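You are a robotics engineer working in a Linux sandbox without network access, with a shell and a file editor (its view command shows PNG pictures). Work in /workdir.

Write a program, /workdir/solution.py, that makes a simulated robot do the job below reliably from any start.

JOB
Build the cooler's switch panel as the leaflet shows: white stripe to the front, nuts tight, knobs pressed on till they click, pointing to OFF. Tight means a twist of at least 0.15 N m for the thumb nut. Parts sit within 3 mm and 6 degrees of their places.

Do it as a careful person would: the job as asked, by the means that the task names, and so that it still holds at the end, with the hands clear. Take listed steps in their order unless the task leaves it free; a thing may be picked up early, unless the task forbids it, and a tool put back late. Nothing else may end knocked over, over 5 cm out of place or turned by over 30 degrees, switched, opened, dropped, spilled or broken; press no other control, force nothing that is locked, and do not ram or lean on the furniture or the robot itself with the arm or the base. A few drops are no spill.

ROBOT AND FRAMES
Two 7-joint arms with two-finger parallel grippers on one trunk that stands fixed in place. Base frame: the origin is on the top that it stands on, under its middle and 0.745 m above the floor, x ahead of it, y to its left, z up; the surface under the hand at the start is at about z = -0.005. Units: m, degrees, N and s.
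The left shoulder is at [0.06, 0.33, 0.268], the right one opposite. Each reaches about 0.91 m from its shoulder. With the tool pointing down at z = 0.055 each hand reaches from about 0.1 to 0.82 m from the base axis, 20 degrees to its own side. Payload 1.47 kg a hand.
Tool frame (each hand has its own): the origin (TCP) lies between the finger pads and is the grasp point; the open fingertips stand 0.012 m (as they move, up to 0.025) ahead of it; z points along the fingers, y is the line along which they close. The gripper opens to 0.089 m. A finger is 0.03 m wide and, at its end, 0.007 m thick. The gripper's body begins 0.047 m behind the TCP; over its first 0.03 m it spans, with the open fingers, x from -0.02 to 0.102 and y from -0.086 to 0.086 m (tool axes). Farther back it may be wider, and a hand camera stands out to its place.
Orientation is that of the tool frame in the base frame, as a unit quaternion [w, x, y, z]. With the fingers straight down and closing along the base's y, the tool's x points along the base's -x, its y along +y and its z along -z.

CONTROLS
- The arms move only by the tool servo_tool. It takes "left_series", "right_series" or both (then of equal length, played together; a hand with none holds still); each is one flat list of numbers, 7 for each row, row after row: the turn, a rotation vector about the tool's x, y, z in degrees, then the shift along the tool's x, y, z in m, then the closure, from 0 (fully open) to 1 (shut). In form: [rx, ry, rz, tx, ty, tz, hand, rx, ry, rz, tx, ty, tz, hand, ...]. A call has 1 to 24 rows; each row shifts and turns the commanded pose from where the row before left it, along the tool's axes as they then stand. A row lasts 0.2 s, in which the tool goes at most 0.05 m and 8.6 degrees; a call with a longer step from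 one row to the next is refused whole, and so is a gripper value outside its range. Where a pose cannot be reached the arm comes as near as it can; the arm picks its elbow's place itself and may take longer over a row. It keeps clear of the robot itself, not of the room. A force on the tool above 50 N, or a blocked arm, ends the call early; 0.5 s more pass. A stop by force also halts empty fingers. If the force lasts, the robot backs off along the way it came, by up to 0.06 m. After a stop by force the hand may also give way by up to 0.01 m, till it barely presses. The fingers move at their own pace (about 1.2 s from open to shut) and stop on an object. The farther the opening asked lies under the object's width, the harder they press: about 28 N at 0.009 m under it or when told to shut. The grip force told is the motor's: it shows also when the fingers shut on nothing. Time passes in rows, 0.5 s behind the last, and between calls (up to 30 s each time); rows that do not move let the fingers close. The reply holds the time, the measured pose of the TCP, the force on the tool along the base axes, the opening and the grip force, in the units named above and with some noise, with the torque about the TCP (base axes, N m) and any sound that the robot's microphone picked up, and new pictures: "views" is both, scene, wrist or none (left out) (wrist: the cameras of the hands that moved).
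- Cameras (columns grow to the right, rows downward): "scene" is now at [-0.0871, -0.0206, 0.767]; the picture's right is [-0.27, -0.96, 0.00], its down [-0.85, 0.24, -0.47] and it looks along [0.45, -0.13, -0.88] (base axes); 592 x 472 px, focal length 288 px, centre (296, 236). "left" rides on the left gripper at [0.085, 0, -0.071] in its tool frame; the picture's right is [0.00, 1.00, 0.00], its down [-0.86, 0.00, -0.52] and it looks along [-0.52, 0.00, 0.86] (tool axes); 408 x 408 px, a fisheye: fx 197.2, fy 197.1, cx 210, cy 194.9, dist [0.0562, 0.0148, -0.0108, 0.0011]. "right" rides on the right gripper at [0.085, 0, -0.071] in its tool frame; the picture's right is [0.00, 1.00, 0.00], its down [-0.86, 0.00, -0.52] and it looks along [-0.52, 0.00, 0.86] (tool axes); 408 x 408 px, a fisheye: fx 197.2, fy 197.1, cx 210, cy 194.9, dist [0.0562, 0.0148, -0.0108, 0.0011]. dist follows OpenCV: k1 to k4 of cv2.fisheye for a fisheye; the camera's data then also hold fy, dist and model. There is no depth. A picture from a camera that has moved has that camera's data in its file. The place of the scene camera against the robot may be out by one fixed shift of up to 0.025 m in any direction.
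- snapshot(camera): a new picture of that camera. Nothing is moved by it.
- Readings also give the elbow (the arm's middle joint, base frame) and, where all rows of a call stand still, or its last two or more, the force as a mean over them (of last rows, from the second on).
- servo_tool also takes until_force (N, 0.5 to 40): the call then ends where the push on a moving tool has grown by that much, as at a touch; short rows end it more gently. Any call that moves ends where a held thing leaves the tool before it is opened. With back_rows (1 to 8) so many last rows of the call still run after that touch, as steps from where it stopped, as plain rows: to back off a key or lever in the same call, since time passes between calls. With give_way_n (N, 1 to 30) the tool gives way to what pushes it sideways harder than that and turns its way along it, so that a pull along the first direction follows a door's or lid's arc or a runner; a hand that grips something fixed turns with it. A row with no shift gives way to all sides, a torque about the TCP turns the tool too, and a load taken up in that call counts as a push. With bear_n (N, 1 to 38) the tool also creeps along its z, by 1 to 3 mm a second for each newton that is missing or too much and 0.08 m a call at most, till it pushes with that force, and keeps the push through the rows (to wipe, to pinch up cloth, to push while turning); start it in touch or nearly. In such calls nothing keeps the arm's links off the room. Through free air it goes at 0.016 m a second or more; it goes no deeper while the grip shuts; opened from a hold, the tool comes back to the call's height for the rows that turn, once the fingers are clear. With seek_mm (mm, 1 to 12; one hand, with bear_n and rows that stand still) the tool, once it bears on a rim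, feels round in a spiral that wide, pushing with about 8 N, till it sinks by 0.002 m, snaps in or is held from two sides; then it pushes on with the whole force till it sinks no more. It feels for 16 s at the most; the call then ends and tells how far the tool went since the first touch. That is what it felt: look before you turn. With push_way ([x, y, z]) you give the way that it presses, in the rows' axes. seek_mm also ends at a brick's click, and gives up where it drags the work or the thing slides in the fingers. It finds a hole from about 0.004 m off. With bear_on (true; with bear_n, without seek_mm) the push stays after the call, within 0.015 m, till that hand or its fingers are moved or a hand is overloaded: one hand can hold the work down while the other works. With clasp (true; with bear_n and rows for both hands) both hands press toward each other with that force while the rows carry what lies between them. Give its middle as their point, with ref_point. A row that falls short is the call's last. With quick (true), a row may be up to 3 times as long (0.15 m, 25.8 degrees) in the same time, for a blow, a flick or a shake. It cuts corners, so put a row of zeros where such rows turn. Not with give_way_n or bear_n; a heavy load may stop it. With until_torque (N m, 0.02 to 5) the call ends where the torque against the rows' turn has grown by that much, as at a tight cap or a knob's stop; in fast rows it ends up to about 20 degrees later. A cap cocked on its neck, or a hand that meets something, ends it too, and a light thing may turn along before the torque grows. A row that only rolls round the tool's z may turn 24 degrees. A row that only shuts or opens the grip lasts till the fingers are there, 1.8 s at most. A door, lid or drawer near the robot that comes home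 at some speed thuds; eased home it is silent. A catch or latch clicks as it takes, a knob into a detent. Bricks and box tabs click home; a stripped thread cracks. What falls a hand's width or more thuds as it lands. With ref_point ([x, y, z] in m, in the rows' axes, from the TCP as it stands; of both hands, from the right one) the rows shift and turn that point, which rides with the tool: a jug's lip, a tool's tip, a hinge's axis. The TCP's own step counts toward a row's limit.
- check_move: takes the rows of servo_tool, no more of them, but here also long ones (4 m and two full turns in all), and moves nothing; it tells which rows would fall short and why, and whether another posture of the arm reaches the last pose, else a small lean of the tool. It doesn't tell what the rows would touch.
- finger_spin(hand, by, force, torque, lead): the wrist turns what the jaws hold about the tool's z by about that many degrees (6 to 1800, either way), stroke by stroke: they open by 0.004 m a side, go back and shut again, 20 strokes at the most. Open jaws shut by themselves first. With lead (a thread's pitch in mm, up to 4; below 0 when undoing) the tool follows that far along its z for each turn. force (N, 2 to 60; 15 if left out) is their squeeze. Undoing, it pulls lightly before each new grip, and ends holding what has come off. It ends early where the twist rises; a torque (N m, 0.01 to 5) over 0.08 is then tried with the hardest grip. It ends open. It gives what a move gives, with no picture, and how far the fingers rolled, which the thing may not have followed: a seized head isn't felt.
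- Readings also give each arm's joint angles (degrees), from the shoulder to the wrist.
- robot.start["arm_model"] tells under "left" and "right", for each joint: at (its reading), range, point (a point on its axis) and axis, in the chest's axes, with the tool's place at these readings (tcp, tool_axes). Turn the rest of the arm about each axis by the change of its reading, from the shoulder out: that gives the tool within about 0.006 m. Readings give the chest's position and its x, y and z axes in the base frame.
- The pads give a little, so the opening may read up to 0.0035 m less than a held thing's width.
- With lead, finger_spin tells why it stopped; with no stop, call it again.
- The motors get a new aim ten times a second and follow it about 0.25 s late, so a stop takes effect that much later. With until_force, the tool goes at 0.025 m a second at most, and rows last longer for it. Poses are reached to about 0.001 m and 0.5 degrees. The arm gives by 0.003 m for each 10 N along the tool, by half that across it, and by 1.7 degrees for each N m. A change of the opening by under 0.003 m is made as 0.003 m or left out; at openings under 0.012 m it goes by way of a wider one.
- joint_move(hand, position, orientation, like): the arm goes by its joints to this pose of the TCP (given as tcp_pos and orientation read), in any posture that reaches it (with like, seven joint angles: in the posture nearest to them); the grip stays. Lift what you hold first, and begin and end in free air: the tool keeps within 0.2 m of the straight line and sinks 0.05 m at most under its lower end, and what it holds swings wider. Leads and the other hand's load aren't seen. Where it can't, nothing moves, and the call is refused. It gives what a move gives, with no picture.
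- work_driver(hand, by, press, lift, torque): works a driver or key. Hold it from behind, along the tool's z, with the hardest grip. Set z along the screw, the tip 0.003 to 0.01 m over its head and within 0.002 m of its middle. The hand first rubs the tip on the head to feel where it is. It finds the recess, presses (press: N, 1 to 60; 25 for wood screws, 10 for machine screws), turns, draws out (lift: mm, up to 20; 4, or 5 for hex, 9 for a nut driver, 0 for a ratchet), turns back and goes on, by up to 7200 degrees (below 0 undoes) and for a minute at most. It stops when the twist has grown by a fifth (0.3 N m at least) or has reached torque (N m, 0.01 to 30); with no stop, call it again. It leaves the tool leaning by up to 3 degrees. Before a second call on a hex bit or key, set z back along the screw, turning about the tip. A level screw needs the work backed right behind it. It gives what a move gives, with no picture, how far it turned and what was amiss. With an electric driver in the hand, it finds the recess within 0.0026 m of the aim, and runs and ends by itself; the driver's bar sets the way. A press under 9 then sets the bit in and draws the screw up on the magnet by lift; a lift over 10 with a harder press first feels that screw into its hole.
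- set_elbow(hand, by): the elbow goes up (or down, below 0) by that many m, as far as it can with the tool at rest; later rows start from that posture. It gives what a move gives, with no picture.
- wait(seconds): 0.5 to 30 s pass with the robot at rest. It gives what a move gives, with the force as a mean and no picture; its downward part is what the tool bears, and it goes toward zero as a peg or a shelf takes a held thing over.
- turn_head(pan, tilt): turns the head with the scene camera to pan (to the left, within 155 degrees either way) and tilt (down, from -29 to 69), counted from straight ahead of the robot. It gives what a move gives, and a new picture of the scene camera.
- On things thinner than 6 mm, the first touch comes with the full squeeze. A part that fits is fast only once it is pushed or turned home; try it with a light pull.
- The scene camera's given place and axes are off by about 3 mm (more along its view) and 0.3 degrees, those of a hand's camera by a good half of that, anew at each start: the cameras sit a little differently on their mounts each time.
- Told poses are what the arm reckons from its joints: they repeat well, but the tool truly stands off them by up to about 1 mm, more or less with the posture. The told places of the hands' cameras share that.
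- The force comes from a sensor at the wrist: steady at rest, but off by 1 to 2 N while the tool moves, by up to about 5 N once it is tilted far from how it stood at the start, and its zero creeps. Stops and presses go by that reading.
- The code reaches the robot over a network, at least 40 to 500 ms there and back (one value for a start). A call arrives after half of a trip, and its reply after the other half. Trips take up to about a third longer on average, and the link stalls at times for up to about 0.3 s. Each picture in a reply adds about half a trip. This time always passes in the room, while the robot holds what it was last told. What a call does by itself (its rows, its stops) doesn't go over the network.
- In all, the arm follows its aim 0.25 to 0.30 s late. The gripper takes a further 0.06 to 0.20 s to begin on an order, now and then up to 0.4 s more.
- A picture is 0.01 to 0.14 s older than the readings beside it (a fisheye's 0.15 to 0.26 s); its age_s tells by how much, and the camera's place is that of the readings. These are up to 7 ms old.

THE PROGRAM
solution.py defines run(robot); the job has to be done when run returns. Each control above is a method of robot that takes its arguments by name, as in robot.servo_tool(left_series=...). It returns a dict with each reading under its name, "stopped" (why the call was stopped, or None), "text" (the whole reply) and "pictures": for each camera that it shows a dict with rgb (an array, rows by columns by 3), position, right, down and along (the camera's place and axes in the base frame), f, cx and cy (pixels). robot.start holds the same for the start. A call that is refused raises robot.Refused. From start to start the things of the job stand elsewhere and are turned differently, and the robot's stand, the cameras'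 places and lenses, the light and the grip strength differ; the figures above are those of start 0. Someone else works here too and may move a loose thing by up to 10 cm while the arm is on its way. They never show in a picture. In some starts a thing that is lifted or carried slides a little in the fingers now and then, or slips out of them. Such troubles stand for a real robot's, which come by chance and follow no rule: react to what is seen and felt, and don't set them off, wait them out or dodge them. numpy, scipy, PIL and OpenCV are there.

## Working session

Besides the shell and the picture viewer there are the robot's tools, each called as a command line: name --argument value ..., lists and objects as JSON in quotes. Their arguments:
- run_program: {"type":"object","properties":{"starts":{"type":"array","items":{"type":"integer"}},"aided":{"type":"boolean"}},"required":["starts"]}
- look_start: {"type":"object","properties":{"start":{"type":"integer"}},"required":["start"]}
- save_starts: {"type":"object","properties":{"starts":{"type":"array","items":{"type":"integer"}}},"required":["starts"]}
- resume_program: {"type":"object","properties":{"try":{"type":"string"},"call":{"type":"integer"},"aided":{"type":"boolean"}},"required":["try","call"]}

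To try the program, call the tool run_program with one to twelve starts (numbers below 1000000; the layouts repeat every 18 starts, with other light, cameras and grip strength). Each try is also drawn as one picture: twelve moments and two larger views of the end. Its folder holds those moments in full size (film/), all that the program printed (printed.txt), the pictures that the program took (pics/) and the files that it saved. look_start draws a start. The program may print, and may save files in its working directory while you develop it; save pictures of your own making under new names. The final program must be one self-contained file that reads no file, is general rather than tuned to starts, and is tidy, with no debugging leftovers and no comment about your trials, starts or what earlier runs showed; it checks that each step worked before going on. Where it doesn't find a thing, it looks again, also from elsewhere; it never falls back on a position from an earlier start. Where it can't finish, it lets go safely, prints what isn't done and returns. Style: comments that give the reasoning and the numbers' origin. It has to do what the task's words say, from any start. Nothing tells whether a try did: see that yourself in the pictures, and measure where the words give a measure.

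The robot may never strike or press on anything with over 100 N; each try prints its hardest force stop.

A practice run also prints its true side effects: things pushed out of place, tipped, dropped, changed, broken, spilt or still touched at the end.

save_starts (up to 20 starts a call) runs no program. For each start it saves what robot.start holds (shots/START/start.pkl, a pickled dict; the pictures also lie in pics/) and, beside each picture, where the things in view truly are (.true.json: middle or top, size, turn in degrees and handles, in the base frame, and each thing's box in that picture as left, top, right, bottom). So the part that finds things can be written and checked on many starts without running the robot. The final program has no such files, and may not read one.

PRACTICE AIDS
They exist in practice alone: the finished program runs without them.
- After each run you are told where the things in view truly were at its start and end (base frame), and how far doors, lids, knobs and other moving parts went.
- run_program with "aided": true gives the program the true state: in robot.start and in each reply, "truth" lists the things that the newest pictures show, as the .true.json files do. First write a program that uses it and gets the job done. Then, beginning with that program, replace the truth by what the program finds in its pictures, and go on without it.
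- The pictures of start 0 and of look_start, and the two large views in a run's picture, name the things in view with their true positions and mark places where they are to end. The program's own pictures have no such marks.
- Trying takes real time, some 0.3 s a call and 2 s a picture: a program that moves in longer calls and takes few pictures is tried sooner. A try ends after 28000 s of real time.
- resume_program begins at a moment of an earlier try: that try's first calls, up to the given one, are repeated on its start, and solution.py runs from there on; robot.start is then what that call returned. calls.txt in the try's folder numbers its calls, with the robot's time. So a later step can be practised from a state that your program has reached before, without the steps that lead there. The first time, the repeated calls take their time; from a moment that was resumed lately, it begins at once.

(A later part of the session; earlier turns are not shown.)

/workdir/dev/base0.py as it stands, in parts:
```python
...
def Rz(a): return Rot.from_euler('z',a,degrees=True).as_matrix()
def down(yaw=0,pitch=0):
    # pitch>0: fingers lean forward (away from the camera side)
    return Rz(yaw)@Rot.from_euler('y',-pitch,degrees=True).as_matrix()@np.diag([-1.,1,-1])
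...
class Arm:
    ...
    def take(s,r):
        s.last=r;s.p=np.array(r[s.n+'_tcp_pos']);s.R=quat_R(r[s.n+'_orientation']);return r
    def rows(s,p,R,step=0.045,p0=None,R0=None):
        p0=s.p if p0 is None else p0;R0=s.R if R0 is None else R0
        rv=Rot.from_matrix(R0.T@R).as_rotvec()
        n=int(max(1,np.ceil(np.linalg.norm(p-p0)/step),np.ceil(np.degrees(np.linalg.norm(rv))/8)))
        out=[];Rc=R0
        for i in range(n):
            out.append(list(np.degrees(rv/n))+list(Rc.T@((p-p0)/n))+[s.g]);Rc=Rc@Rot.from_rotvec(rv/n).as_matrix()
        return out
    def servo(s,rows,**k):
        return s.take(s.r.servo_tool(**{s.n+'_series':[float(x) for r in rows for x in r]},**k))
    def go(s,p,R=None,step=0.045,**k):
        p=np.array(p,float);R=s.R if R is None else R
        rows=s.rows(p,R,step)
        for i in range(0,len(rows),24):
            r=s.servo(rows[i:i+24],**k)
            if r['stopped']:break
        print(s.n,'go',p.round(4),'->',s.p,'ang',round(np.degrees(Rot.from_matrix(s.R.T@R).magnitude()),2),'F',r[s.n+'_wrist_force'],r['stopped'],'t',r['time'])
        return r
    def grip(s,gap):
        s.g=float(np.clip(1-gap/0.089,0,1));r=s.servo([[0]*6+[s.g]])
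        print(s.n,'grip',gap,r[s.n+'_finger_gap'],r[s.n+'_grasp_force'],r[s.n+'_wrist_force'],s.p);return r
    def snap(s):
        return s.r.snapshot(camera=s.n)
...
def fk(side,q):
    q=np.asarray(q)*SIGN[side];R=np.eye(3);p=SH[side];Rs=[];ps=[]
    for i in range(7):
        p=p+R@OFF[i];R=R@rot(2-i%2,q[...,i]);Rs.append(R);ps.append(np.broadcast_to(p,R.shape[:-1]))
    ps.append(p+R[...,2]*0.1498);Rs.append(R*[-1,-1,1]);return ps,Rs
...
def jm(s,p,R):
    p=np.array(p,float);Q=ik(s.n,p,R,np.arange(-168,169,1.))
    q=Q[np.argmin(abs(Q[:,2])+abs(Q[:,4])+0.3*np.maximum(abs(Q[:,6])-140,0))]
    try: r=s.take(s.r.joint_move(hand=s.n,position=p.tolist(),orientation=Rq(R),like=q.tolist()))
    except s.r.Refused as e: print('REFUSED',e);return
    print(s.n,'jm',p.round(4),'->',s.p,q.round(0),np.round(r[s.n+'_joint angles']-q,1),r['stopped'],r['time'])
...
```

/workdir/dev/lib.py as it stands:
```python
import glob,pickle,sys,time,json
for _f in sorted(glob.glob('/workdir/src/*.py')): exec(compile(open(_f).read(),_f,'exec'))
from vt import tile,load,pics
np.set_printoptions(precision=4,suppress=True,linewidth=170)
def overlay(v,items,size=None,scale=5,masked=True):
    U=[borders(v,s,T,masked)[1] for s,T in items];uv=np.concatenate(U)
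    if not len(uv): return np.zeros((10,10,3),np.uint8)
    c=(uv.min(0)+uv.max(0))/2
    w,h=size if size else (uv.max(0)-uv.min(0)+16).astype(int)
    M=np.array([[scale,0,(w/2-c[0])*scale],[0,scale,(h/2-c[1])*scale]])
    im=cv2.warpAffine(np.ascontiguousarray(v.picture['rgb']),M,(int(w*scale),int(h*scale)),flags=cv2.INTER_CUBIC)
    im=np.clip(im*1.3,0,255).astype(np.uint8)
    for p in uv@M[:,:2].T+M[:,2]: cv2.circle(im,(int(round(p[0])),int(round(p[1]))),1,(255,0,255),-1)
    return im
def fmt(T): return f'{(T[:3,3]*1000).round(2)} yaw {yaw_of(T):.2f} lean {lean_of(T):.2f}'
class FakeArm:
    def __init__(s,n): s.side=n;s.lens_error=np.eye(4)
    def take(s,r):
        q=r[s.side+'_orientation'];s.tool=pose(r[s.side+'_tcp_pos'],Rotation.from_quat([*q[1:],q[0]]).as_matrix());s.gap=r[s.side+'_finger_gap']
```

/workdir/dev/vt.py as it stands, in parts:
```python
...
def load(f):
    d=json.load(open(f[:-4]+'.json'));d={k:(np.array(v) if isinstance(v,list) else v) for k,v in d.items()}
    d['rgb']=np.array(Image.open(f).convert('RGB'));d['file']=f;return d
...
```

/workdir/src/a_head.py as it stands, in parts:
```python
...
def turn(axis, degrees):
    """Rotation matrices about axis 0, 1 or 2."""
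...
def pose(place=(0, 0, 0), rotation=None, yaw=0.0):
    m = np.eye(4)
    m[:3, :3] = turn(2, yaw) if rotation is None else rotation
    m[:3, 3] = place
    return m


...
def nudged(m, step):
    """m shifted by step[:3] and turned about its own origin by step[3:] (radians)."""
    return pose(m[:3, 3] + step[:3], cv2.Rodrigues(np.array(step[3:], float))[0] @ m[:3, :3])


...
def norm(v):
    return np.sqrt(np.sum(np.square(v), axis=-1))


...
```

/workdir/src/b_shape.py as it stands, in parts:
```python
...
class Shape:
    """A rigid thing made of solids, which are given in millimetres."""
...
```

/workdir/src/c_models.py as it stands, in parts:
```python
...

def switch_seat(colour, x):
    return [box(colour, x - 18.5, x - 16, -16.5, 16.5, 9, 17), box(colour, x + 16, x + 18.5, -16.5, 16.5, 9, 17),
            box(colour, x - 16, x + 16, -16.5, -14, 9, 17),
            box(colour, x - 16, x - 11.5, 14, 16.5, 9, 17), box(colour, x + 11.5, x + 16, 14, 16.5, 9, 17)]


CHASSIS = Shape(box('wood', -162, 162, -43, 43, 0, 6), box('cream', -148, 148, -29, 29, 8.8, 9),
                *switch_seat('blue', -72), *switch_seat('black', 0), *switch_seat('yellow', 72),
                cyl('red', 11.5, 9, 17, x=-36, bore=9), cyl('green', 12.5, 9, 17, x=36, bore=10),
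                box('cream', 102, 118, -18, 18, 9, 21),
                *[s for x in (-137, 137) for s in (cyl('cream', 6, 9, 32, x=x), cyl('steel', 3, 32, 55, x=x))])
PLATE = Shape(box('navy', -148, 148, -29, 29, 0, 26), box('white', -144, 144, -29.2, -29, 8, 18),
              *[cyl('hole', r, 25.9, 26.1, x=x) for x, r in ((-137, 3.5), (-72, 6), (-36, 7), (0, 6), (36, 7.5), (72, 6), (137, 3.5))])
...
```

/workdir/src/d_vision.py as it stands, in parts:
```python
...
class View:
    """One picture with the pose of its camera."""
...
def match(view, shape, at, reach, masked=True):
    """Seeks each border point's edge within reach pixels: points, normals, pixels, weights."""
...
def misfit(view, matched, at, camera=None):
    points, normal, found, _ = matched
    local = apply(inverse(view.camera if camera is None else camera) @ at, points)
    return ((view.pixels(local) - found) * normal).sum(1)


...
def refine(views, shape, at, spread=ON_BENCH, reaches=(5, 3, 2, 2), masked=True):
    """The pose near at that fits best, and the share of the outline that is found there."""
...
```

View /tmp/b.png

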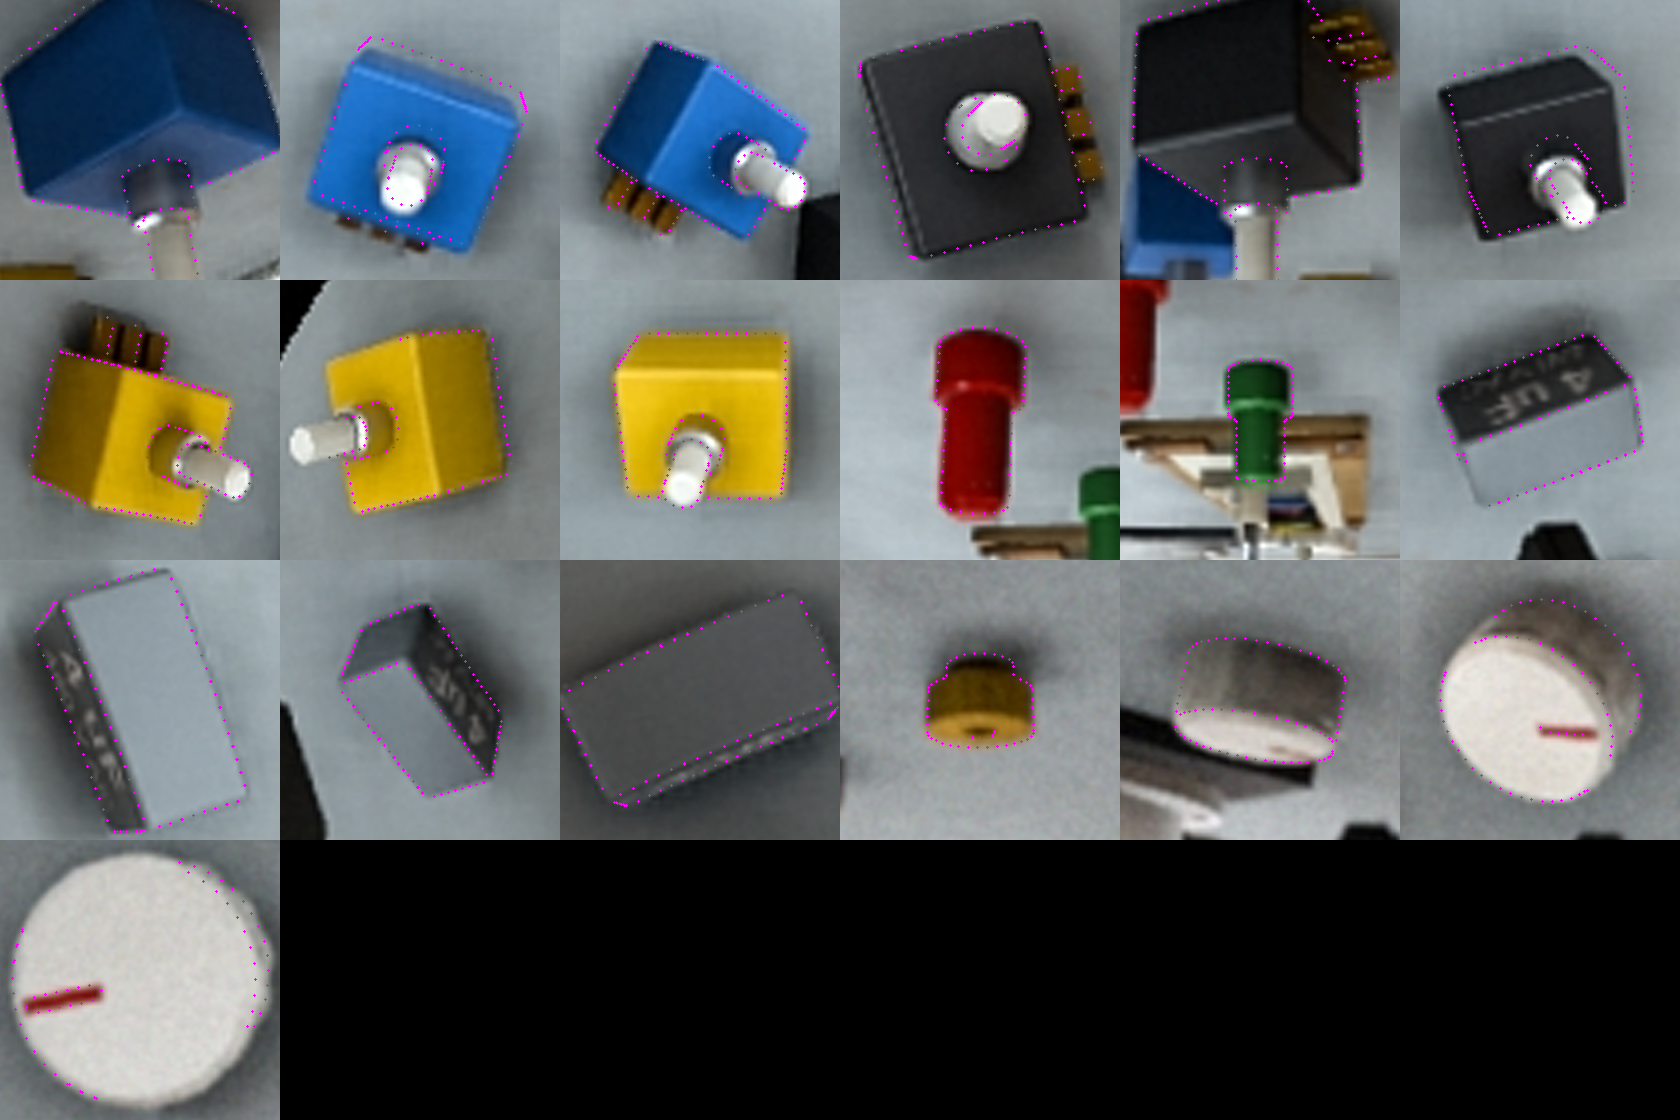

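View /tmp/c.png

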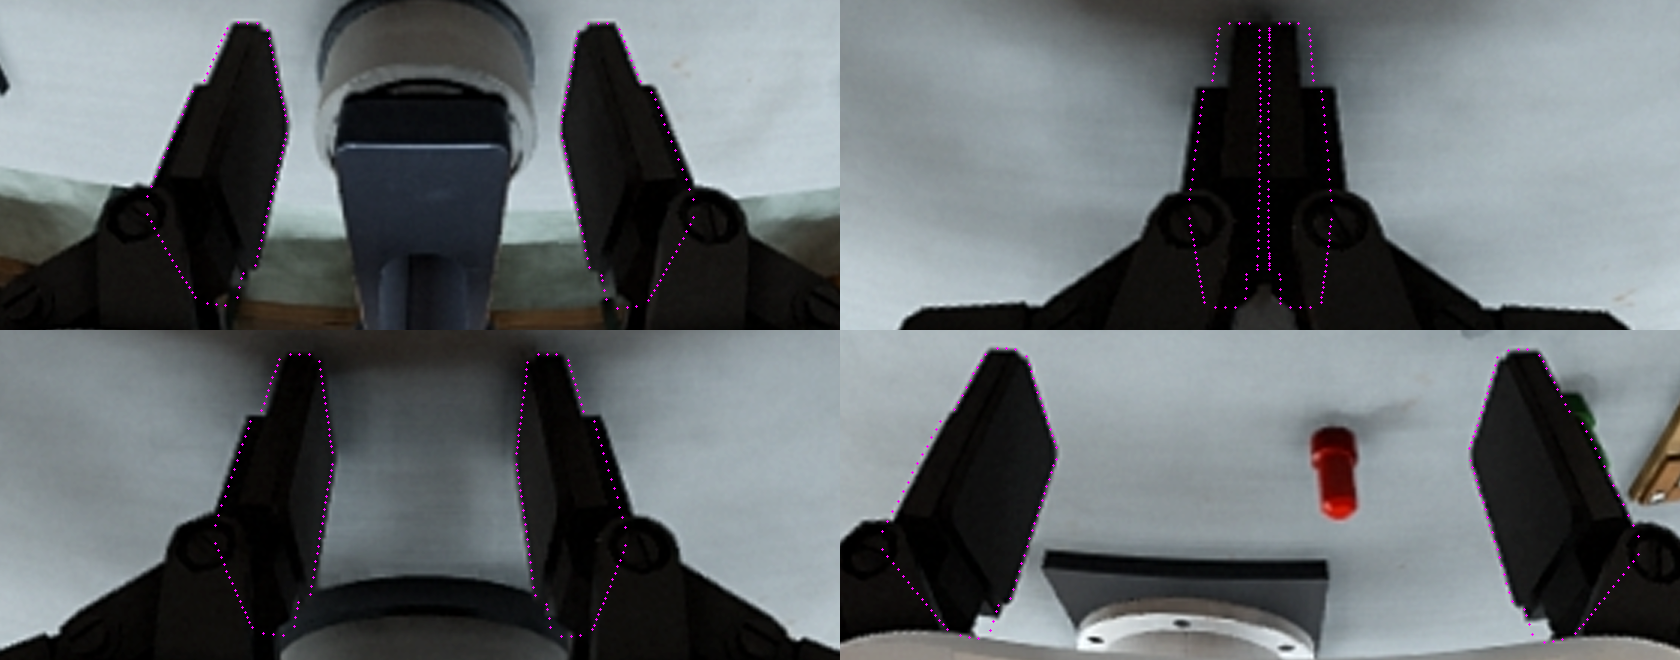

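```bash
cd /workdir/dev; cat > e4.py <<'E'
def run(robot):
    L=Arm(robot,'left');R=Arm(robot,'right');log=[]
    L.jm([0.15,0.7,0.3],down(-90));R.go([0.3,-0.1,0.3])
    def show(tag,p,Rm):
        r=R.last;s=''
        if r['pictures']:
            pc=r['pictures']['right'];log.append((tag,'right',{k:v for k,v in r.items() if k!='pictures'},pc,None))
            s=str((R.R.T@(pc['position']-R.p)*1000).round(2))+str((R.R.T@pc['along']).round(4))
        print(tag,r['time'],((R.p-p)*1000).round(1),np.degrees(Rot.from_matrix(R.R@Rm.T).as_rotvec()).round(2),r['right_wrist_force'],s)
    Z=[0]*7
    for p,Rm in ((np.array([0.2,-0.033,0.08]),down(180)),(np.array([0.25,-0.033,0.08]),down(0))):
        R.jm(p+[0,0,0.1],Rm);R.go(p,Rm);show('go',p,Rm)
        for i in range(3): R.take(robot.wait(seconds=0.5));show('wait',p,Rm)
        for i in range(3): R.servo([Z],views='wrist');show('still',p,Rm)
        R.servo([Z]*10,views='wrist');show('still10',p,Rm)
        for i in range(3): R.servo(R.rows(p,Rm));show('corr',p,Rm)
        for i in range(4): R.servo([[0,0,0,0.0003,0.0003,0.0003,0]]);show('small',p,Rm)
        R.servo([[0,0,0,0,0,-0.01,0]]*3);show('up',p,Rm)
        R.servo([[0,0,0,0,0,0.01,0]]*3+[Z]*3,views='wrist');show('down',p,Rm)
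        R.servo([Z],views='wrist');show('still',p,Rm)
        R.go(p+[0,0,0.1])
    pickle.dump(log,open('log.pkl','wb'))
E
cat base0.py e4.py > ../solution.py
```

```text
(no output)
```

run_program --starts '[12]' --aided true

```text
start 12: the program ran to its end; ended at 55 s after 42 calls; force stops 0; side effects: none; picture: runs/006_start12/film.png
truly, at the start (base frame, m): blue switch middle [0.338, 0.291, 0.011], turned -111.0 degrees; black switch middle [0.36, 0.351, 0.011], turned -73.0 degrees; yellow switch middle [0.369, 0.167, 0.011], turned -92.0 degrees; capacitor middle [0.299, 0.224, 0.001], turned 23.0 degrees; pilot lamp middle [0.223, 0.268, 0.006], turned 134.0 degrees; fuse holder middle [0.234, 0.185, 0.007], turned 6.0 degrees; face plate middle [0.361, -0.056, 0.004], turned -88.0 degrees; thumb nut middle [0.347, -0.266, -0.002], turned 10.0 degrees; thumb nut middle [0.308, -0.38, -0.002], turned 3.0 degrees; pointer knob middle [0.167, -0.25, 0.0], turned -49.0 degrees; pointer knob middle [0.212, -0.332, 0.0], turned -174.0 degrees; pointer knob middle [0.22, -0.415, 0.0], turned -95.0 degrees; panel leaflet middle [0.547, -0.027, 0.124], turned -90.0 degrees; panel chassis middle [0.214, -0.033, 0.021], turned -92.0 degrees
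truly, at the end (base frame, m): blue switch middle [0.338, 0.291, 0.011], turned -111.0 degrees; black switch middle [0.36, 0.351, 0.011], turned -73.0 degrees; yellow switch middle [0.369, 0.167, 0.011], turned -92.0 degrees; capacitor middle [0.299, 0.224, 0.001], turned 23.0 degrees; pilot lamp middle [0.223, 0.268, 0.006], turned 134.0 degrees; fuse holder middle [0.234, 0.185, 0.007], turned 6.0 degrees; face plate middle [0.361, -0.056, 0.004], turned -88.0 degrees; thumb nut middle [0.347, -0.266, -0.002], turned 10.0 degrees; thumb nut middle [0.308, -0.38, -0.002], turned 3.0 degrees; pointer knob middle [0.167, -0.25, 0.0], turned -49.0 degrees; pointer knob middle [0.212, -0.332, 0.0], turned -174.0 degrees; pointer knob middle [0.22, -0.415, 0.0], turned -95.0 degrees; panel chassis middle [0.214, -0.033, 0.021], turned -92.0 degrees; panel leaflet middle [0.547, -0.027, 0.124], turned -90.0 degrees
 -0.11] [0.1, 0.0, 0.1] 
small 23.0 [ 0.8  0.2 -0.4] [-0.23  0.23 -0.11] [0.0, 0.1, 0.2] 
small 23.8 [ 0.7  0.2 -0.4] [-0.23  0.23 -0.11] [0.2, -0.1, 0.0] 
small 24.6 [ 0.8 -0.1 -1.5] [-0.23  0.23 -0.11] [0.0, -0.1, 0.2] 
small 25.4 [ 1.9 -1.  -1.6] [-0.23  0.23 -0.11] [0.1, -0.2, 0.3] 
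up 26.6 [ 1.7 -0.9 29.3] [-0.11  0.11 -0.11] [-0.1, -0.2, 0.0] 
down 28.3 [ 2.1 -0.5 -0.8] [-0.23  0.23 -0.11] [-0.2, -0.1, 0.1] [ 84.82  -0.19 -69.84][-5.141e-01 -2.000e-04  8.578e-01]
still 29.2 [ 2.1 -0.4 -0.8] [-0.23  0.23 -0.11] [0.2, -0.4, 0.2] [ 84.92  -0.19 -69.84][-5.140e-01 -3.000e-04  8.578e-01]
right go [ 0.2   -0.033  0.18 ] -> [ 0.1998 -0.034   0.1795] ang 0.16 F [0.3, 0.3, -0.3] None t 30.4
right jm [ 0.25  -0.033  0.18 ] -> [ 0.2503 -0.0331  0.1801] [  56.  -19.    1.  145.    0.   55. -123.] [ 1.8  0.1 -1.9 -0.1 -0.8  0.1  0.6] None 34.8
right go [ 0.25  -0.033  0.08 ] -> [ 0.2495 -0.0324  0.0797] ang 0.28 F [0.1, 0.1, 0.2] None t 36.0
go 36.0 [-0.5  0.6 -0.3] [-0.23  0.11 -0.11] [0.1, 0.1, 0.2] 
wait 37.0 [-0.5  0.5 -0.1] [-0.11  0.   -0.11] [0.0, 0.0, 0.4] 
wait 38.1 [-0.5  0.5 -0.1] [-0.11  0.   -0.11] [0.2, 0.0, 0.3] 
wait 39.2 [-0.5  0.5 -0.2] [-0.11  0.   -0.11] [0.0, 0.0, 0.1] 
still 40.0 [-0.5  0.5 -0.2] [-0.11  0.   -0.11] [-0.2, -0.1, 0.4] [ 84.8   -0.71 -70.  ][-0.5186  0.0011  0.855 ]
still 40.8 [-0.5  0.5 -0.2] [-0.11  0.   -0.11] [-0.1, 0.0, 0.4] [ 84.8   -0.71 -70.  ][-0.5186  0.0011  0.855 ]
still 41.6 [-0.5  0.5 -0.1] [-0.11  0.   -0.11] [0.3, 0.3, 0.3] [ 84.8   -0.71 -70.  ][-0.5186  0.0011  0.855 ]
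still10 44.2 [-0.5  0.5 -0.1] [-0.11  0.   -0.11] [-0.1, -0.2, 0.4] [ 84.8   -0.71 -70.  ][-0.5186  0.0011  0.855 ]
corr 45.2 [ 0.7  0.1 -0.2] [0.46 0.   0.  ] [-0.2, 0.0, 0.3] 
corr 46.0 [-0.7 -0.5 -0.1] [-0.11  0.    0.  ] [-0.2, -0.2, 0.1] 
corr 46.8 [-0.3  0.4 -0.3] [-0.11  0.    0.  ] [0.0, 0.1, 0.2] 
small 47.5 [-0.3  0.3 -0.4] [-0.11  0.    0.  ] [0.1, 0.0, 0.1] 
small 48.3 [ 0.1  1.5 -0.1] [-0.11  0.   -0.11] [-0.1, 0.0, 0.1] 
small 49.1 [ 0.1  1.4 -0.3] [-0.11  0.    0.  ] [0.0, 0.1, 0.1] 
small 49.9 [-1.2  1.1 -1.4] [-0.11  0.    0.  ] [0.0, -0.3, 0.1] 
up 51.1 [-1.4  1.5 29.1] [0. 0. 0.] [0.1, -0.4, 0.0] 
down 52.9 [-1.   1.7 -1.1] [-0.11  0.    0.  ] [0.1, 0.1, 0.3] [ 85.1   -0.64 -70.1 ][-5.187e-01  5.000e-04  8.549e-01]
still 53.7 [-0.9  1.7 -1.1] [-0.11  0.   -0.11] [0.0, -0.1, 0.0] [ 85.1   -0.71 -70.1 ][-0.5187  0.0014  0.8549]
right go [ 0.25  -0.033  0.18 ] -> [ 0.249  -0.0337  0.18  ] ang 0.11 F [0.5, 0.6, -0.2] None t 55.0
```

```bash
cd /workdir/dev; head -22 ../runs/006*/printed.txt
```

```text
left jm [0.15 0.7  0.3 ] -> [0.1497 0.6999 0.2998] [-75. -19.  -1. 124.  -0.  75.  14.] [ 2.5  0.1 -2.2 -0.1 -0.6  0.1  0.8] None 4.0
right go [ 0.3 -0.1  0.3] -> [ 0.3003 -0.1003  0.3006] ang 0.11 F [0.0, -0.1, -0.1] None t 5.6
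right jm [ 0.2   -0.033  0.18 ] -> [ 0.1998 -0.0328  0.1799] [ 65. -25.  -1. 149.  -0.  56.  65.] [-2.9 -0.2  2.8  0.2  1.3 -0.3 -0.9] None 10.3
right go [ 0.2   -0.033  0.08 ] -> [ 0.1996 -0.0337  0.0801] ang 0.62 F [-0.1, -0.1, 0.1] None t 11.5
go 11.5 [-0.4 -0.7  0.1] [-0.34  0.23  0.46] [-0.1, -0.1, 0.1] 
wait 12.6 [-0.3 -0.9  0.3] [-0.23  0.23  0.34] [-0.2, 0.0, 0.1] 
wait 13.7 [-0.3 -0.9  0.3] [-0.23  0.23  0.34] [-0.1, 0.0, 0.0] 
wait 14.7 [-0.3 -0.9  0.3] [-0.23  0.23  0.34] [-0.1, 0.1, 0.0] 
still 15.5 [-0.3 -0.9  0.3] [-0.23  0.23  0.34] [-0.2, 0.3, -0.1] [ 85.12  -0.31 -70.14][-5.141e-01  2.000e-04  8.578e-01]
still 16.3 [-0.3 -0.9  0.3] [-0.23  0.23  0.34] [-0.1, -0.2, 0.1] [ 85.12  -0.31 -70.14][-5.141e-01  1.000e-04  8.578e-01]
still 17.2 [-0.3 -0.9  0.3] [-0.23  0.23  0.34] [0.0, 0.1, 0.0] [ 85.12  -0.31 -70.14][-5.141e-01  1.000e-04  8.578e-01]
still10 19.8 [-0.3 -0.9  0.3] [-0.23  0.23  0.34] [0.0, -0.2, 0.1] [ 85.12  -0.31 -70.14][-5.141e-01  1.000e-04  8.578e-01]
corr 20.6 [-0.2  0.  -0.7] [-0.23  0.23 -0.11] [0.1, 0.0, 0.1] 
corr 21.4 [-0.2 -0.2  0.7] [ 0.34 -0.46 -0.11] [0.0, 0.1, 0.0] 
corr 22.2 [-0.3  0.1 -0.5] [-0.34  0.23 -0.11] [0.1, 0.0, 0.1] 
small 23.0 [ 0.8  0.2 -0.4] [-0.23  0.23 -0.11] [0.0, 0.1, 0.2] 
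small 23.8 [ 0.7  0.2 -0.4] [-0.23  0.23 -0.11] [0.2, -0.1, 0.0] 
small 24.6 [ 0.8 -0.1 -1.5] [-0.23  0.23 -0.11] [0.0, -0.1, 0.2] 
small 25.4 [ 1.9 -1.  -1.6] [-0.23  0.23 -0.11] [0.1, -0.2, 0.3] 
up 26.6 [ 1.7 -0.9 29.3] [-0.11  0.11 -0.11] [-0.1, -0.2, 0.0] 
down 28.3 [ 2.1 -0.5 -0.8] [-0.23  0.23 -0.11] [-0.2, -0.1, 0.1] [ 84.82  -0.19 -69.84][-5.141e-01 -2.000e-04  8.578e-01]
still 29.2 [ 2.1 -0.4 -0.8] [-0.23  0.23 -0.11] [0.2, -0.4, 0.2] [ 84.92  -0.19 -69.84][-5.140e-01 -3.000e-04  8.578e-01]
```

```bash
cd /workdir/dev; python3 - <<'E'
import re
s=open('../src/c_models.py').read()
i=s.index('def switch_seat');j=s.index('PLATE =')
s=s[:i]+'''def switch_seat(colour, x):
    return [box(colour, x - 18.5, x + 18.5, -16.5, -13.6, 11, 17.4),
            *[box(colour, x + s * 15.7, x + s * 18.5, -13.6, 13.6, 11, 17.4) for s in (1, -1)],
            *[box(colour, x + s * 11.1, x + s * 18.5, 13.6, 16.5, 11, 17.4) for s in (1, -1)]]


CHASSIS = Shape(box('wood', -162.5, 162.5, -43.5, 43.5, 0, 6), box('cream', -147.8, 147.8, -28.8, 28.8, 6, 11),
                *switch_seat('blue', -72), *switch_seat('black', 0), *switch_seat('yellow', 72),
                cyl('red', 11.4, 11, 17.3, x=-36, bore=8.5), cyl('green', 12.4, 11, 17.3, x=36, bore=9.5),
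                box('cream', 102, 118, -18, 18, 11, 23),
                *[s for x in (-137, 137) for s in (cyl('cream', 6, 11, 34, x=x), cyl('steel', 2.6, 34, 55, x=x))])
'''+s[j:]
open('../src/c_models.py','w').write(s)
E
cat > t4.py <<'E'
from dims import *
import base0
L=pickle.load(open(glob.glob('../runs/005*/log.pkl')[0],'rb'))
L2=pickle.load(open(glob.glob('../runs/006*/log.pkl')[0],'rb'))
A={n:FakeArm(n) for n in ('left','right')}
rv=lambda R:np.degrees(Rotation.from_matrix(R).as_rotvec()).round(2)
M=pose([.085,0,-.0702],Rotation.from_matrix([[0,-.8565,-.5162],[1,0,0],[0,-.5162,.8565]]).as_matrix())
A['left'].lens_error=nudged(np.eye(4),np.r_[.00089,.0011,.0006,np.radians([-.2,-.14,0])])
A['right'].lens_error=nudged(np.eye(4),np.r_[-.00094,.0015,.0017,np.radians([.3,-.1,-.1])])
for l in L[:6]+[L2[i] for i in (0,1,2,4,5,6,7,10,11)]+L[15:21]:
    a=A[l[1]];a.take(l[2]);v=View(l[3],a);ps,Rs=base0.fk(l[1],l[2][l[1]+'_joint angles'])
    T,q=refine([v],CHASSIS,pose([.2145,-.0325,-.0087],yaw=-91.67),FREE,(4,2,2,2,2));m=match(v,CHASSIS,T,2)
    print(l[1][0],'tool-fk',rv(a.tool[:3,:3]@Rs[-1].T),((a.tool[:3,3]-ps[-1])*1000).round(1),'cam-tool',rv(v.told[:3,:3]@(a.tool@M)[:3,:3].T),((v.told-a.tool@M)[:3,3]*1000).round(1),'chassis',(T[:3,3]*1000).round(2),rv(T[:3,:3]@turn(2,91.67)),round(q,2),np.median(abs(misfit(v,m,T))).round(2))
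E
python3 t4.py
```

```text
r tool-fk [-0.06  0.01  0.05] [ 0.1  0.2 -0.2] cam-tool [ 0.08 -0.12  0.05] [-0.1  0.4  0. ] chassis [214.6  -32.58  -8.66] [-0.03 -0.23  0.02] 0.79 0.29
r tool-fk [-0.09  0.02 -0.04] [-0.3 -0.  -0.6] cam-tool [ 0.09 -0.13  0.11] [ 0.8 -0.5  0.1] chassis [214.36 -32.65  -8.14] [ 0.    0.24 -0.11] 0.9 0.23
r tool-fk [-0.05 -0.06  0.08] [-0.1  0.1  0.1] cam-tool [-0.02 -0.11 -0.04] [-0.  -0.2  0. ] chassis [214.65 -32.63  -8.42] [ 0.04  0.48 -0.13] 0.89 0.23
r tool-fk [ 0.03 -0.02 -0.11] [ 0.1  0.2 -0. ] cam-tool [ 0.02 -0.14  0.08] [ 0.2 -0.7  0.1] chassis [214.74 -32.66  -8.42] [0.15 0.16 0.01] 0.91 0.21
r tool-fk [ 0.01 -0.1  -0.06] [0.6 0.1 0.2] cam-tool [ 0.06 -0.15  0.01] [-0.1 -0.7  0.1] chassis [214.55 -32.55  -7.94] [ 0.11  0.04 -0.08] 0.9 0.24
r tool-fk [-0.06  0.05 -0.1 ] [-0.  -0.5 -0.2] cam-tool [ 0.07 -0.26  0.07] [ 0.1 -0.3 -0. ] chassis [214.18 -32.37  -8.21] [0.03 0.02 0.05] 0.81 0.33
r tool-fk [ 0.03  0.04 -0.02] [ 0.2  0.3 -0.1] cam-tool [ 0.04 -0.14  0.08] [ 0.1  0.3 -0.1] chassis [214.85 -32.67  -8.77] [-0.03 -0.13 -0.01] 0.81 0.27
r tool-fk [ 0.03  0.04 -0.02] [ 0.2  0.3 -0.1] cam-tool [ 0.04 -0.14  0.08] [ 0.1  0.3 -0.1] chassis [214.84 -32.65  -8.81] [-0.02 -0.17 -0.01] 0.81 0.28
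r tool-fk [ 0.03  0.04 -0.02] [ 0.2  0.3 -0.1] cam-tool [ 0.04 -0.14  0.08] [ 0.1  0.3 -0.1] chassis [214.86 -32.66  -8.79] [-0.02 -0.13 -0.02] 0.81 0.28
r tool-fk [0.04 0.05 0.01] [-0.2  0.5  0.6] cam-tool [ 0.03 -0.14  0.04] [-0.2  0.2 -0.4] chassis [214.61 -32.75  -8.51] [-0.03 -0.14 -0.07] 0.81 0.27
r tool-fk [0.04 0.05 0.01] [-0.2  0.6  0.6] cam-tool [ 0.04 -0.15  0.04] [-0.1  0.2 -0.4] chassis [214.66 -32.71  -8.67] [-0.04 -0.09 -0.05] 0.81 0.27
r tool-fk [-0.02 -0.03  0.  ] [-0.4  0.6  0. ] cam-tool [ 0.05 -0.16  0.05] [ 0.2 -0.7 -0.2] chassis [214.56 -32.4   -8.37] [ 0.08  0.57 -0.02] 0.87 0.25
r tool-fk [-0.02 -0.03  0.  ] [-0.4  0.6  0. ] cam-tool [ 0.05 -0.16  0.05] [ 0.2 -0.7 -0.2] chassis [214.57 -32.39  -8.35] [ 0.09  0.51 -0.01] 0.88 0.23
r tool-fk [-0.02 -0.04  0.  ] [0.2 0.2 0.1] cam-tool [ 0.06 -0.17 -0.04] [-0.1 -0.6 -0.1] chassis [214.31 -32.49  -8.35] [ 0.11  0.57 -0.03] 0.87 0.24
r tool-fk [-0.02 -0.04 -0.11] [0.3 0.2 0.1] cam-tool [ 0.05 -0.17  0.07] [-0.1 -0.7 -0.1] chassis [214.39 -32.44  -8.45] [ 0.12  0.52 -0.01] 0.88 0.23
l tool-fk [-0.08  0.02  0.05] [ 0.1 -0.2 -0.2] cam-tool [ 0.06 -0.11 -0.06] [-0.2 -1.4  0.2] chassis [214.3  -32.54  -8.67] [0.02 0.13 0.04] 0.81 0.3
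l tool-fk [-0.   -0.03 -0.11] [-0.3  0.1 -0.1] cam-tool [ 0.08 -0.1   0.03] [-1.  -0.2 -0. ] chassis [214.31 -32.32  -8.52] [-0.08 -0.   -0.07] 0.87 0.26
l tool-fk [ 0.08 -0.08  0.04] [-0.3  0.2 -0.4] cam-tool [-0.05 -0.04 -0.01] [ 1.1  0.3 -0.1] chassis [214.17 -32.3   -8.59] [ 0.03  0.66 -0.05] 0.9 0.26
l tool-fk [-0.02 -0.   -0.05] [ 0.  -0.5 -0.1] cam-tool [-0.   -0.22  0.03] [-0.2  0.9  0.1] chassis [214.59 -32.53  -8.5 ] [ 0.07 -0.39  0.04] 0.88 0.23
l tool-fk [ 0.01 -0.01 -0.03] [-0.2 -0.4 -0.1] cam-tool [-0.01 -0.18  0.04] [0.1 1.  0.2] chassis [214.5  -32.59  -8.36] [-0.06 -0.32 -0.04] 0.92 0.2
l tool-fk [ 0.01 -0.03 -0.1 ] [-0.2  0.1  0.1] cam-tool [ 0.04 -0.16  0.12] [-0.4  0.7 -0.1] chassis [214.28 -32.45  -8.59] [-0.02 -0.19  0.04] 0.83 0.24
```

```bash
cd /workdir/dev; cat >> base0.py <<'E'
Z7=lambda s:[0]*6+[s.g]
def fine(s,p,R,tol=0.0005):
    p=np.array(p,float)
    for i in range(5):
        e=p-s.p;a=Rot.from_matrix(s.R.T@R).as_rotvec()
        if np.linalg.norm(e[:2])<tol and abs(e[2])<0.001 and np.degrees(np.linalg.norm(a))<0.5:break
        k=1 if np.linalg.norm(e)>0.003 else 0.7
        s.servo(s.rows(s.p+k*e,s.R@Rot.from_rotvec(k*a).as_matrix(),0.02))
Arm.fine=fine
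def rep(s,tag,p):
    r=s.last;extra=[l for l in r['text'].split('\n') if not l.startswith(('left_','right_','chest','head','time','left joints','right joints'))]
    print(tag,r['time'],((s.p-p)*1000).round(1),'yaw',round(np.degrees(np.arctan2(-s.R[1,0],-s.R[0,0])),1),'F',r[s.n+'_wrist_force'],'T',r[s.n+'_torque'],r[s.n+'_finger_gap'],r[s.n+'_grasp_force'],[e[:230].replace('the force on the tool changed by as much as was asked; the commanded pose now lies on the row\'s line, as far along as the tool got','') for e in extra])
Arm.rep=rep
def tip(g): return np.sqrt(0.055**2-(g/2-0.009)**2)-0.0298
ZT=-0.0087;CY=-91.67
def seat(x,z): return np.array([.2145,-.0325,ZT+z])+Rz(CY)@[x,0,0]
U=np.array([0,0,1.])
def pick(A,xy,yaw,w,h,opening=0.016):
    p=np.array([*xy,ZT+h+tip(w)]);R=down(yaw);A.grip(w+opening);A.jm(p+0.08*U,R);A.fine(p,R);A.grip(0);A.go(p+0.08*U,R,step=0.02);return h+tip(w)
def tr(robot,A,name):
    r=A.snap();print([(t['centre'],t['yaw'],t['tilt'],t['foot_top_z'],{k:v for k,v in t.items() if k not in ('centre','yaw','tilt','foot_top_z','name','size')}) for t in r['truth'] if name in t['name']])
E
cat > e5.py <<'E'
def run(robot):
    L=Arm(robot,'left');R=Arm(robot,'right')
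    R.go([0.3,-0.1,0.3]);R.jm([0.15,-0.7,0.3],down(90))
    for name,xy,yaw,pyaw,w,h,x in (('blue',(.3344,.2927),-110.9-90,CY-90,.03,.009,-.072),('black',(.3566,.3496),-73.8-90,CY-90,.03,.009,0),('yellow',(.3657,.1673),-91.5,CY,.026,.009,.072),
         ('fuse',(.2341,.1846),-90,CY,.013,.015,.036),('lamp',(.2235,.2677),90,CY,.012,.014,-.036),('capac',(.2992,.2242),23.4+180,CY,.036,.012,-.110),('plate',(.3614,-.0565),-87.6,CY,.058,.008,0)):
        d=pick(L,xy,yaw,w,h);p=seat(x,0.011+d);Rm=down(pyaw);up=0.03 if name=='plate' else 0.014
        L.jm(p+0.08*U,Rm)
        for off in {'blue':[(1,0),(2,0),(0,1.5),(0,0)],'lamp':[(1,0),(2,0),(0,1.5),(0,0)],'capac':[(1,0),(0,1.5),(0,0)],'plate':[(1,0),(0,1.5),(0,0)]}.get(name,[(0,0)]):
            o=Rz(CY)@[off[0]/1000,off[1]/1000,0];L.fine(p+o+up*U,Rm);L.rep(name+' hover',p)
            L.servo([[0,0,0,0,0,0.002,1]]*int(up/0.002+3),until_force=3);L.rep(' touch',p)
            L.servo([Z7(L)]*6,bear_n=8,views='wrist');L.rep(' bear',p)
        L.grip(w+0.008);L.go(L.p+0.08*U,Rm,step=0.02);tr(robot,L,name)
    L.jm([0.15,0.7,0.3],down(-90))
E
cat base0.py e5.py > ../solution.py
```

```text
(no output)
```

run_program --starts '[12]' --aided true

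```text
start 12: the program ran to its end; ended at 232 s after 157 calls; force stops 0; side effects: panel fuse on the floor; picture: runs/007_start12/film.png
truly, at the start (base frame, m): blue switch middle [0.338, 0.291, 0.011], turned -111.0 degrees; black switch middle [0.36, 0.351, 0.011], turned -73.0 degrees; yellow switch middle [0.369, 0.167, 0.011], turned -92.0 degrees; capacitor middle [0.299, 0.224, 0.001], turned 23.0 degrees; pilot lamp middle [0.223, 0.268, 0.006], turned 134.0 degrees; fuse holder middle [0.234, 0.185, 0.007], turned 6.0 degrees; face plate middle [0.361, -0.056, 0.004], turned -88.0 degrees; thumb nut middle [0.347, -0.266, -0.002], turned 10.0 degrees; thumb nut middle [0.308, -0.38, -0.002], turned 3.0 degrees; pointer knob middle [0.167, -0.25, 0.0], turned -49.0 degrees; pointer knob middle [0.212, -0.332, 0.0], turned -174.0 degrees; pointer knob middle [0.22, -0.415, 0.0], turned -95.0 degrees; panel leaflet middle [0.547, -0.027, 0.124], turned -90.0 degrees; panel chassis middle [0.214, -0.033, 0.021], turned -92.0 degrees
truly, at the end (base frame, m): blue switch middle [0.283, 0.011, 0.008], turned 83.0 degrees; black switch middle [0.325, 0.417, 0.011], turned -75.0 degrees; yellow switch middle [0.382, 0.214, 0.008], turned 37.0 degrees; pilot lamp middle [0.219, 0.039, 0.009], turned 124.0 degrees; face plate middle [0.215, -0.034, 0.015], turned -92.0 degrees; thumb nut middle [0.347, -0.266, -0.002], turned 10.0 degrees; thumb nut middle [0.308, -0.38, -0.002], turned 3.0 degrees; pointer knob middle [0.167, -0.25, 0.0], turned -49.0 degrees; pointer knob middle [0.212, -0.332, 0.0], turned -174.0 degrees; pointer knob middle [0.22, -0.415, 0.0], turned -95.0 degrees
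91.9 F [-1.0, 0.8, 7.1] T [-0.01, -0.16, 0.01] 0.0365 27.8 []
capac hover 186.9 [-0.2 -0.2 14.1] yaw -91.8 F [-0.3, 0.2, -0.5] T [-0.03, -0.06, 0.01] 0.0365 28.3 []
 touch 189.5 [ 0.2 -0.4 -1.8] yaw -91.9 F [-0.1, -0.2, 0.1] T [-0.03, -0.03, 0.0] 0.0365 27.6 ['stopped in row 10 (left hand): ']
 bear 191.3 [ 0.7 -2.  -3.9] yaw -91.5 F [-1.6, -1.2, 6.7] T [-0.01, -0.14, -0.01] 0.0365 28.0 []
left grip 0.044 0.0441 0.1 [-0.4, 0.3, 0.0] [0.2183 0.0755 0.0349]
left go [0.2183 0.0755 0.1149] -> [0.2181 0.0777 0.1111] ang 0.42 F [-0.1, 0.2, -0.2] None t 194.7
[([0.219, 0.077, 0.015], 88.0, 20, [0.002, 0.028], {})]
left grip 0.07400000000000001 0.0739 0.0 [-0.1, 0.1, -0.2] [0.2181 0.0772 0.1115]
left jm [ 0.3614 -0.0565  0.1007] -> [ 0.3604 -0.0566  0.1011] [ 54.  14.  -2. 122.   1.  44. 144.] [-3.9  0.1  4.1 -0.1 -1.2  0.3  0.7] None 198.5
left grip 0 0.0583 26.8 [-0.2, -0.3, 0.1] [ 0.3618 -0.0563  0.0206]
left go [ 0.3614 -0.0565  0.1007] -> [ 0.3627 -0.056   0.0998] ang 0.25 F [-0.1, 0.2, -1.0] None t 205.2
left jm [ 0.2145 -0.0325  0.1117] -> [ 0.2152 -0.0333  0.1122] [ 64.  -4.   3. 142.   0.  41. 155.] [-2.8  0.2  2.8 -0.4  0.2  0.3  0. ] None 207.1
plate hover 209.9 [-0.3 -0.9 30.1] yaw -91.6 F [-0.3, 0.0, -1.0] T [-0.01, -0.04, 0.01] 0.058 26.7 []
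 touch 211.2 [-0.2 -0.9 27. ] yaw -91.5 F [-0.1, 0.1, -0.8] T [-0.03, -0.02, 0.0] 0.058 27.0 ['stopped in row 4 (left hand): ']
 bear 213.0 [ 0.1 -1.5 26.1] yaw -91.5 F [0.2, 3.0, 6.4] T [0.06, -0.03, -0.05] 0.058 27.7 []
plate hover 214.6 [ 1.8  0.3 29.9] yaw -91.5 F [-0.1, 0.2, -1.3] T [-0.04, -0.02, 0.0] 0.058 26.9 []
 touch 216.1 [ 1.7  0.2 25.3] yaw -91.5 F [-0.5, 0.2, -0.9] T [0.02, -0.03, 0.01] 0.058 26.6 ['stopped in row 4 (left hand): ']
 bear 217.9 [ 1.5 -0.4  7. ] yaw -91.5 F [-2.2, 0.0, -0.6] T [0.04, -0.02, 0.06] 0.058 27.6 []
plate hover 218.9 [ 0.1 -0.1 29.7] yaw -91.9 F [0.0, 0.0, -1.1] T [0.0, -0.01, 0.0] 0.058 26.9 []
 touch 222.4 [0.2 0.3 5.4] yaw -91.9 F [-0.3, 0.0, 0.1] T [0.08, -0.02, 0.04] 0.058 27.3 ['stopped in row 15 (left hand): ']
 bear 224.2 [ 0.7 -0.4  5.4] yaw -91.9 F [-2.1, 1.3, 6.5] T [0.07, -0.03, 0.09] 0.058 27.2 []
left grip 0.066 0.0655 0.0 [-0.1, -0.1, -0.2] [ 0.215  -0.0329  0.0372]
left go [ 0.215  -0.0329  0.1172] -> [ 0.2148 -0.0319  0.1142] ang 0.2 F [-0.3, 0.4, -0.4] None t 227.8
[([0.215, -0.034, 0.015], -92.0, 0, [0.002, 0.028], {})]
left jm [0.15 0.7  0.3 ] -> [0.1493 0.7004 0.3005] [-75. -19.  -1. 124.  -0.  75.  14.] [ 2.2 -0.1 -1.9 -0.  -0.6 -0.1  0.3] None 231.9
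```

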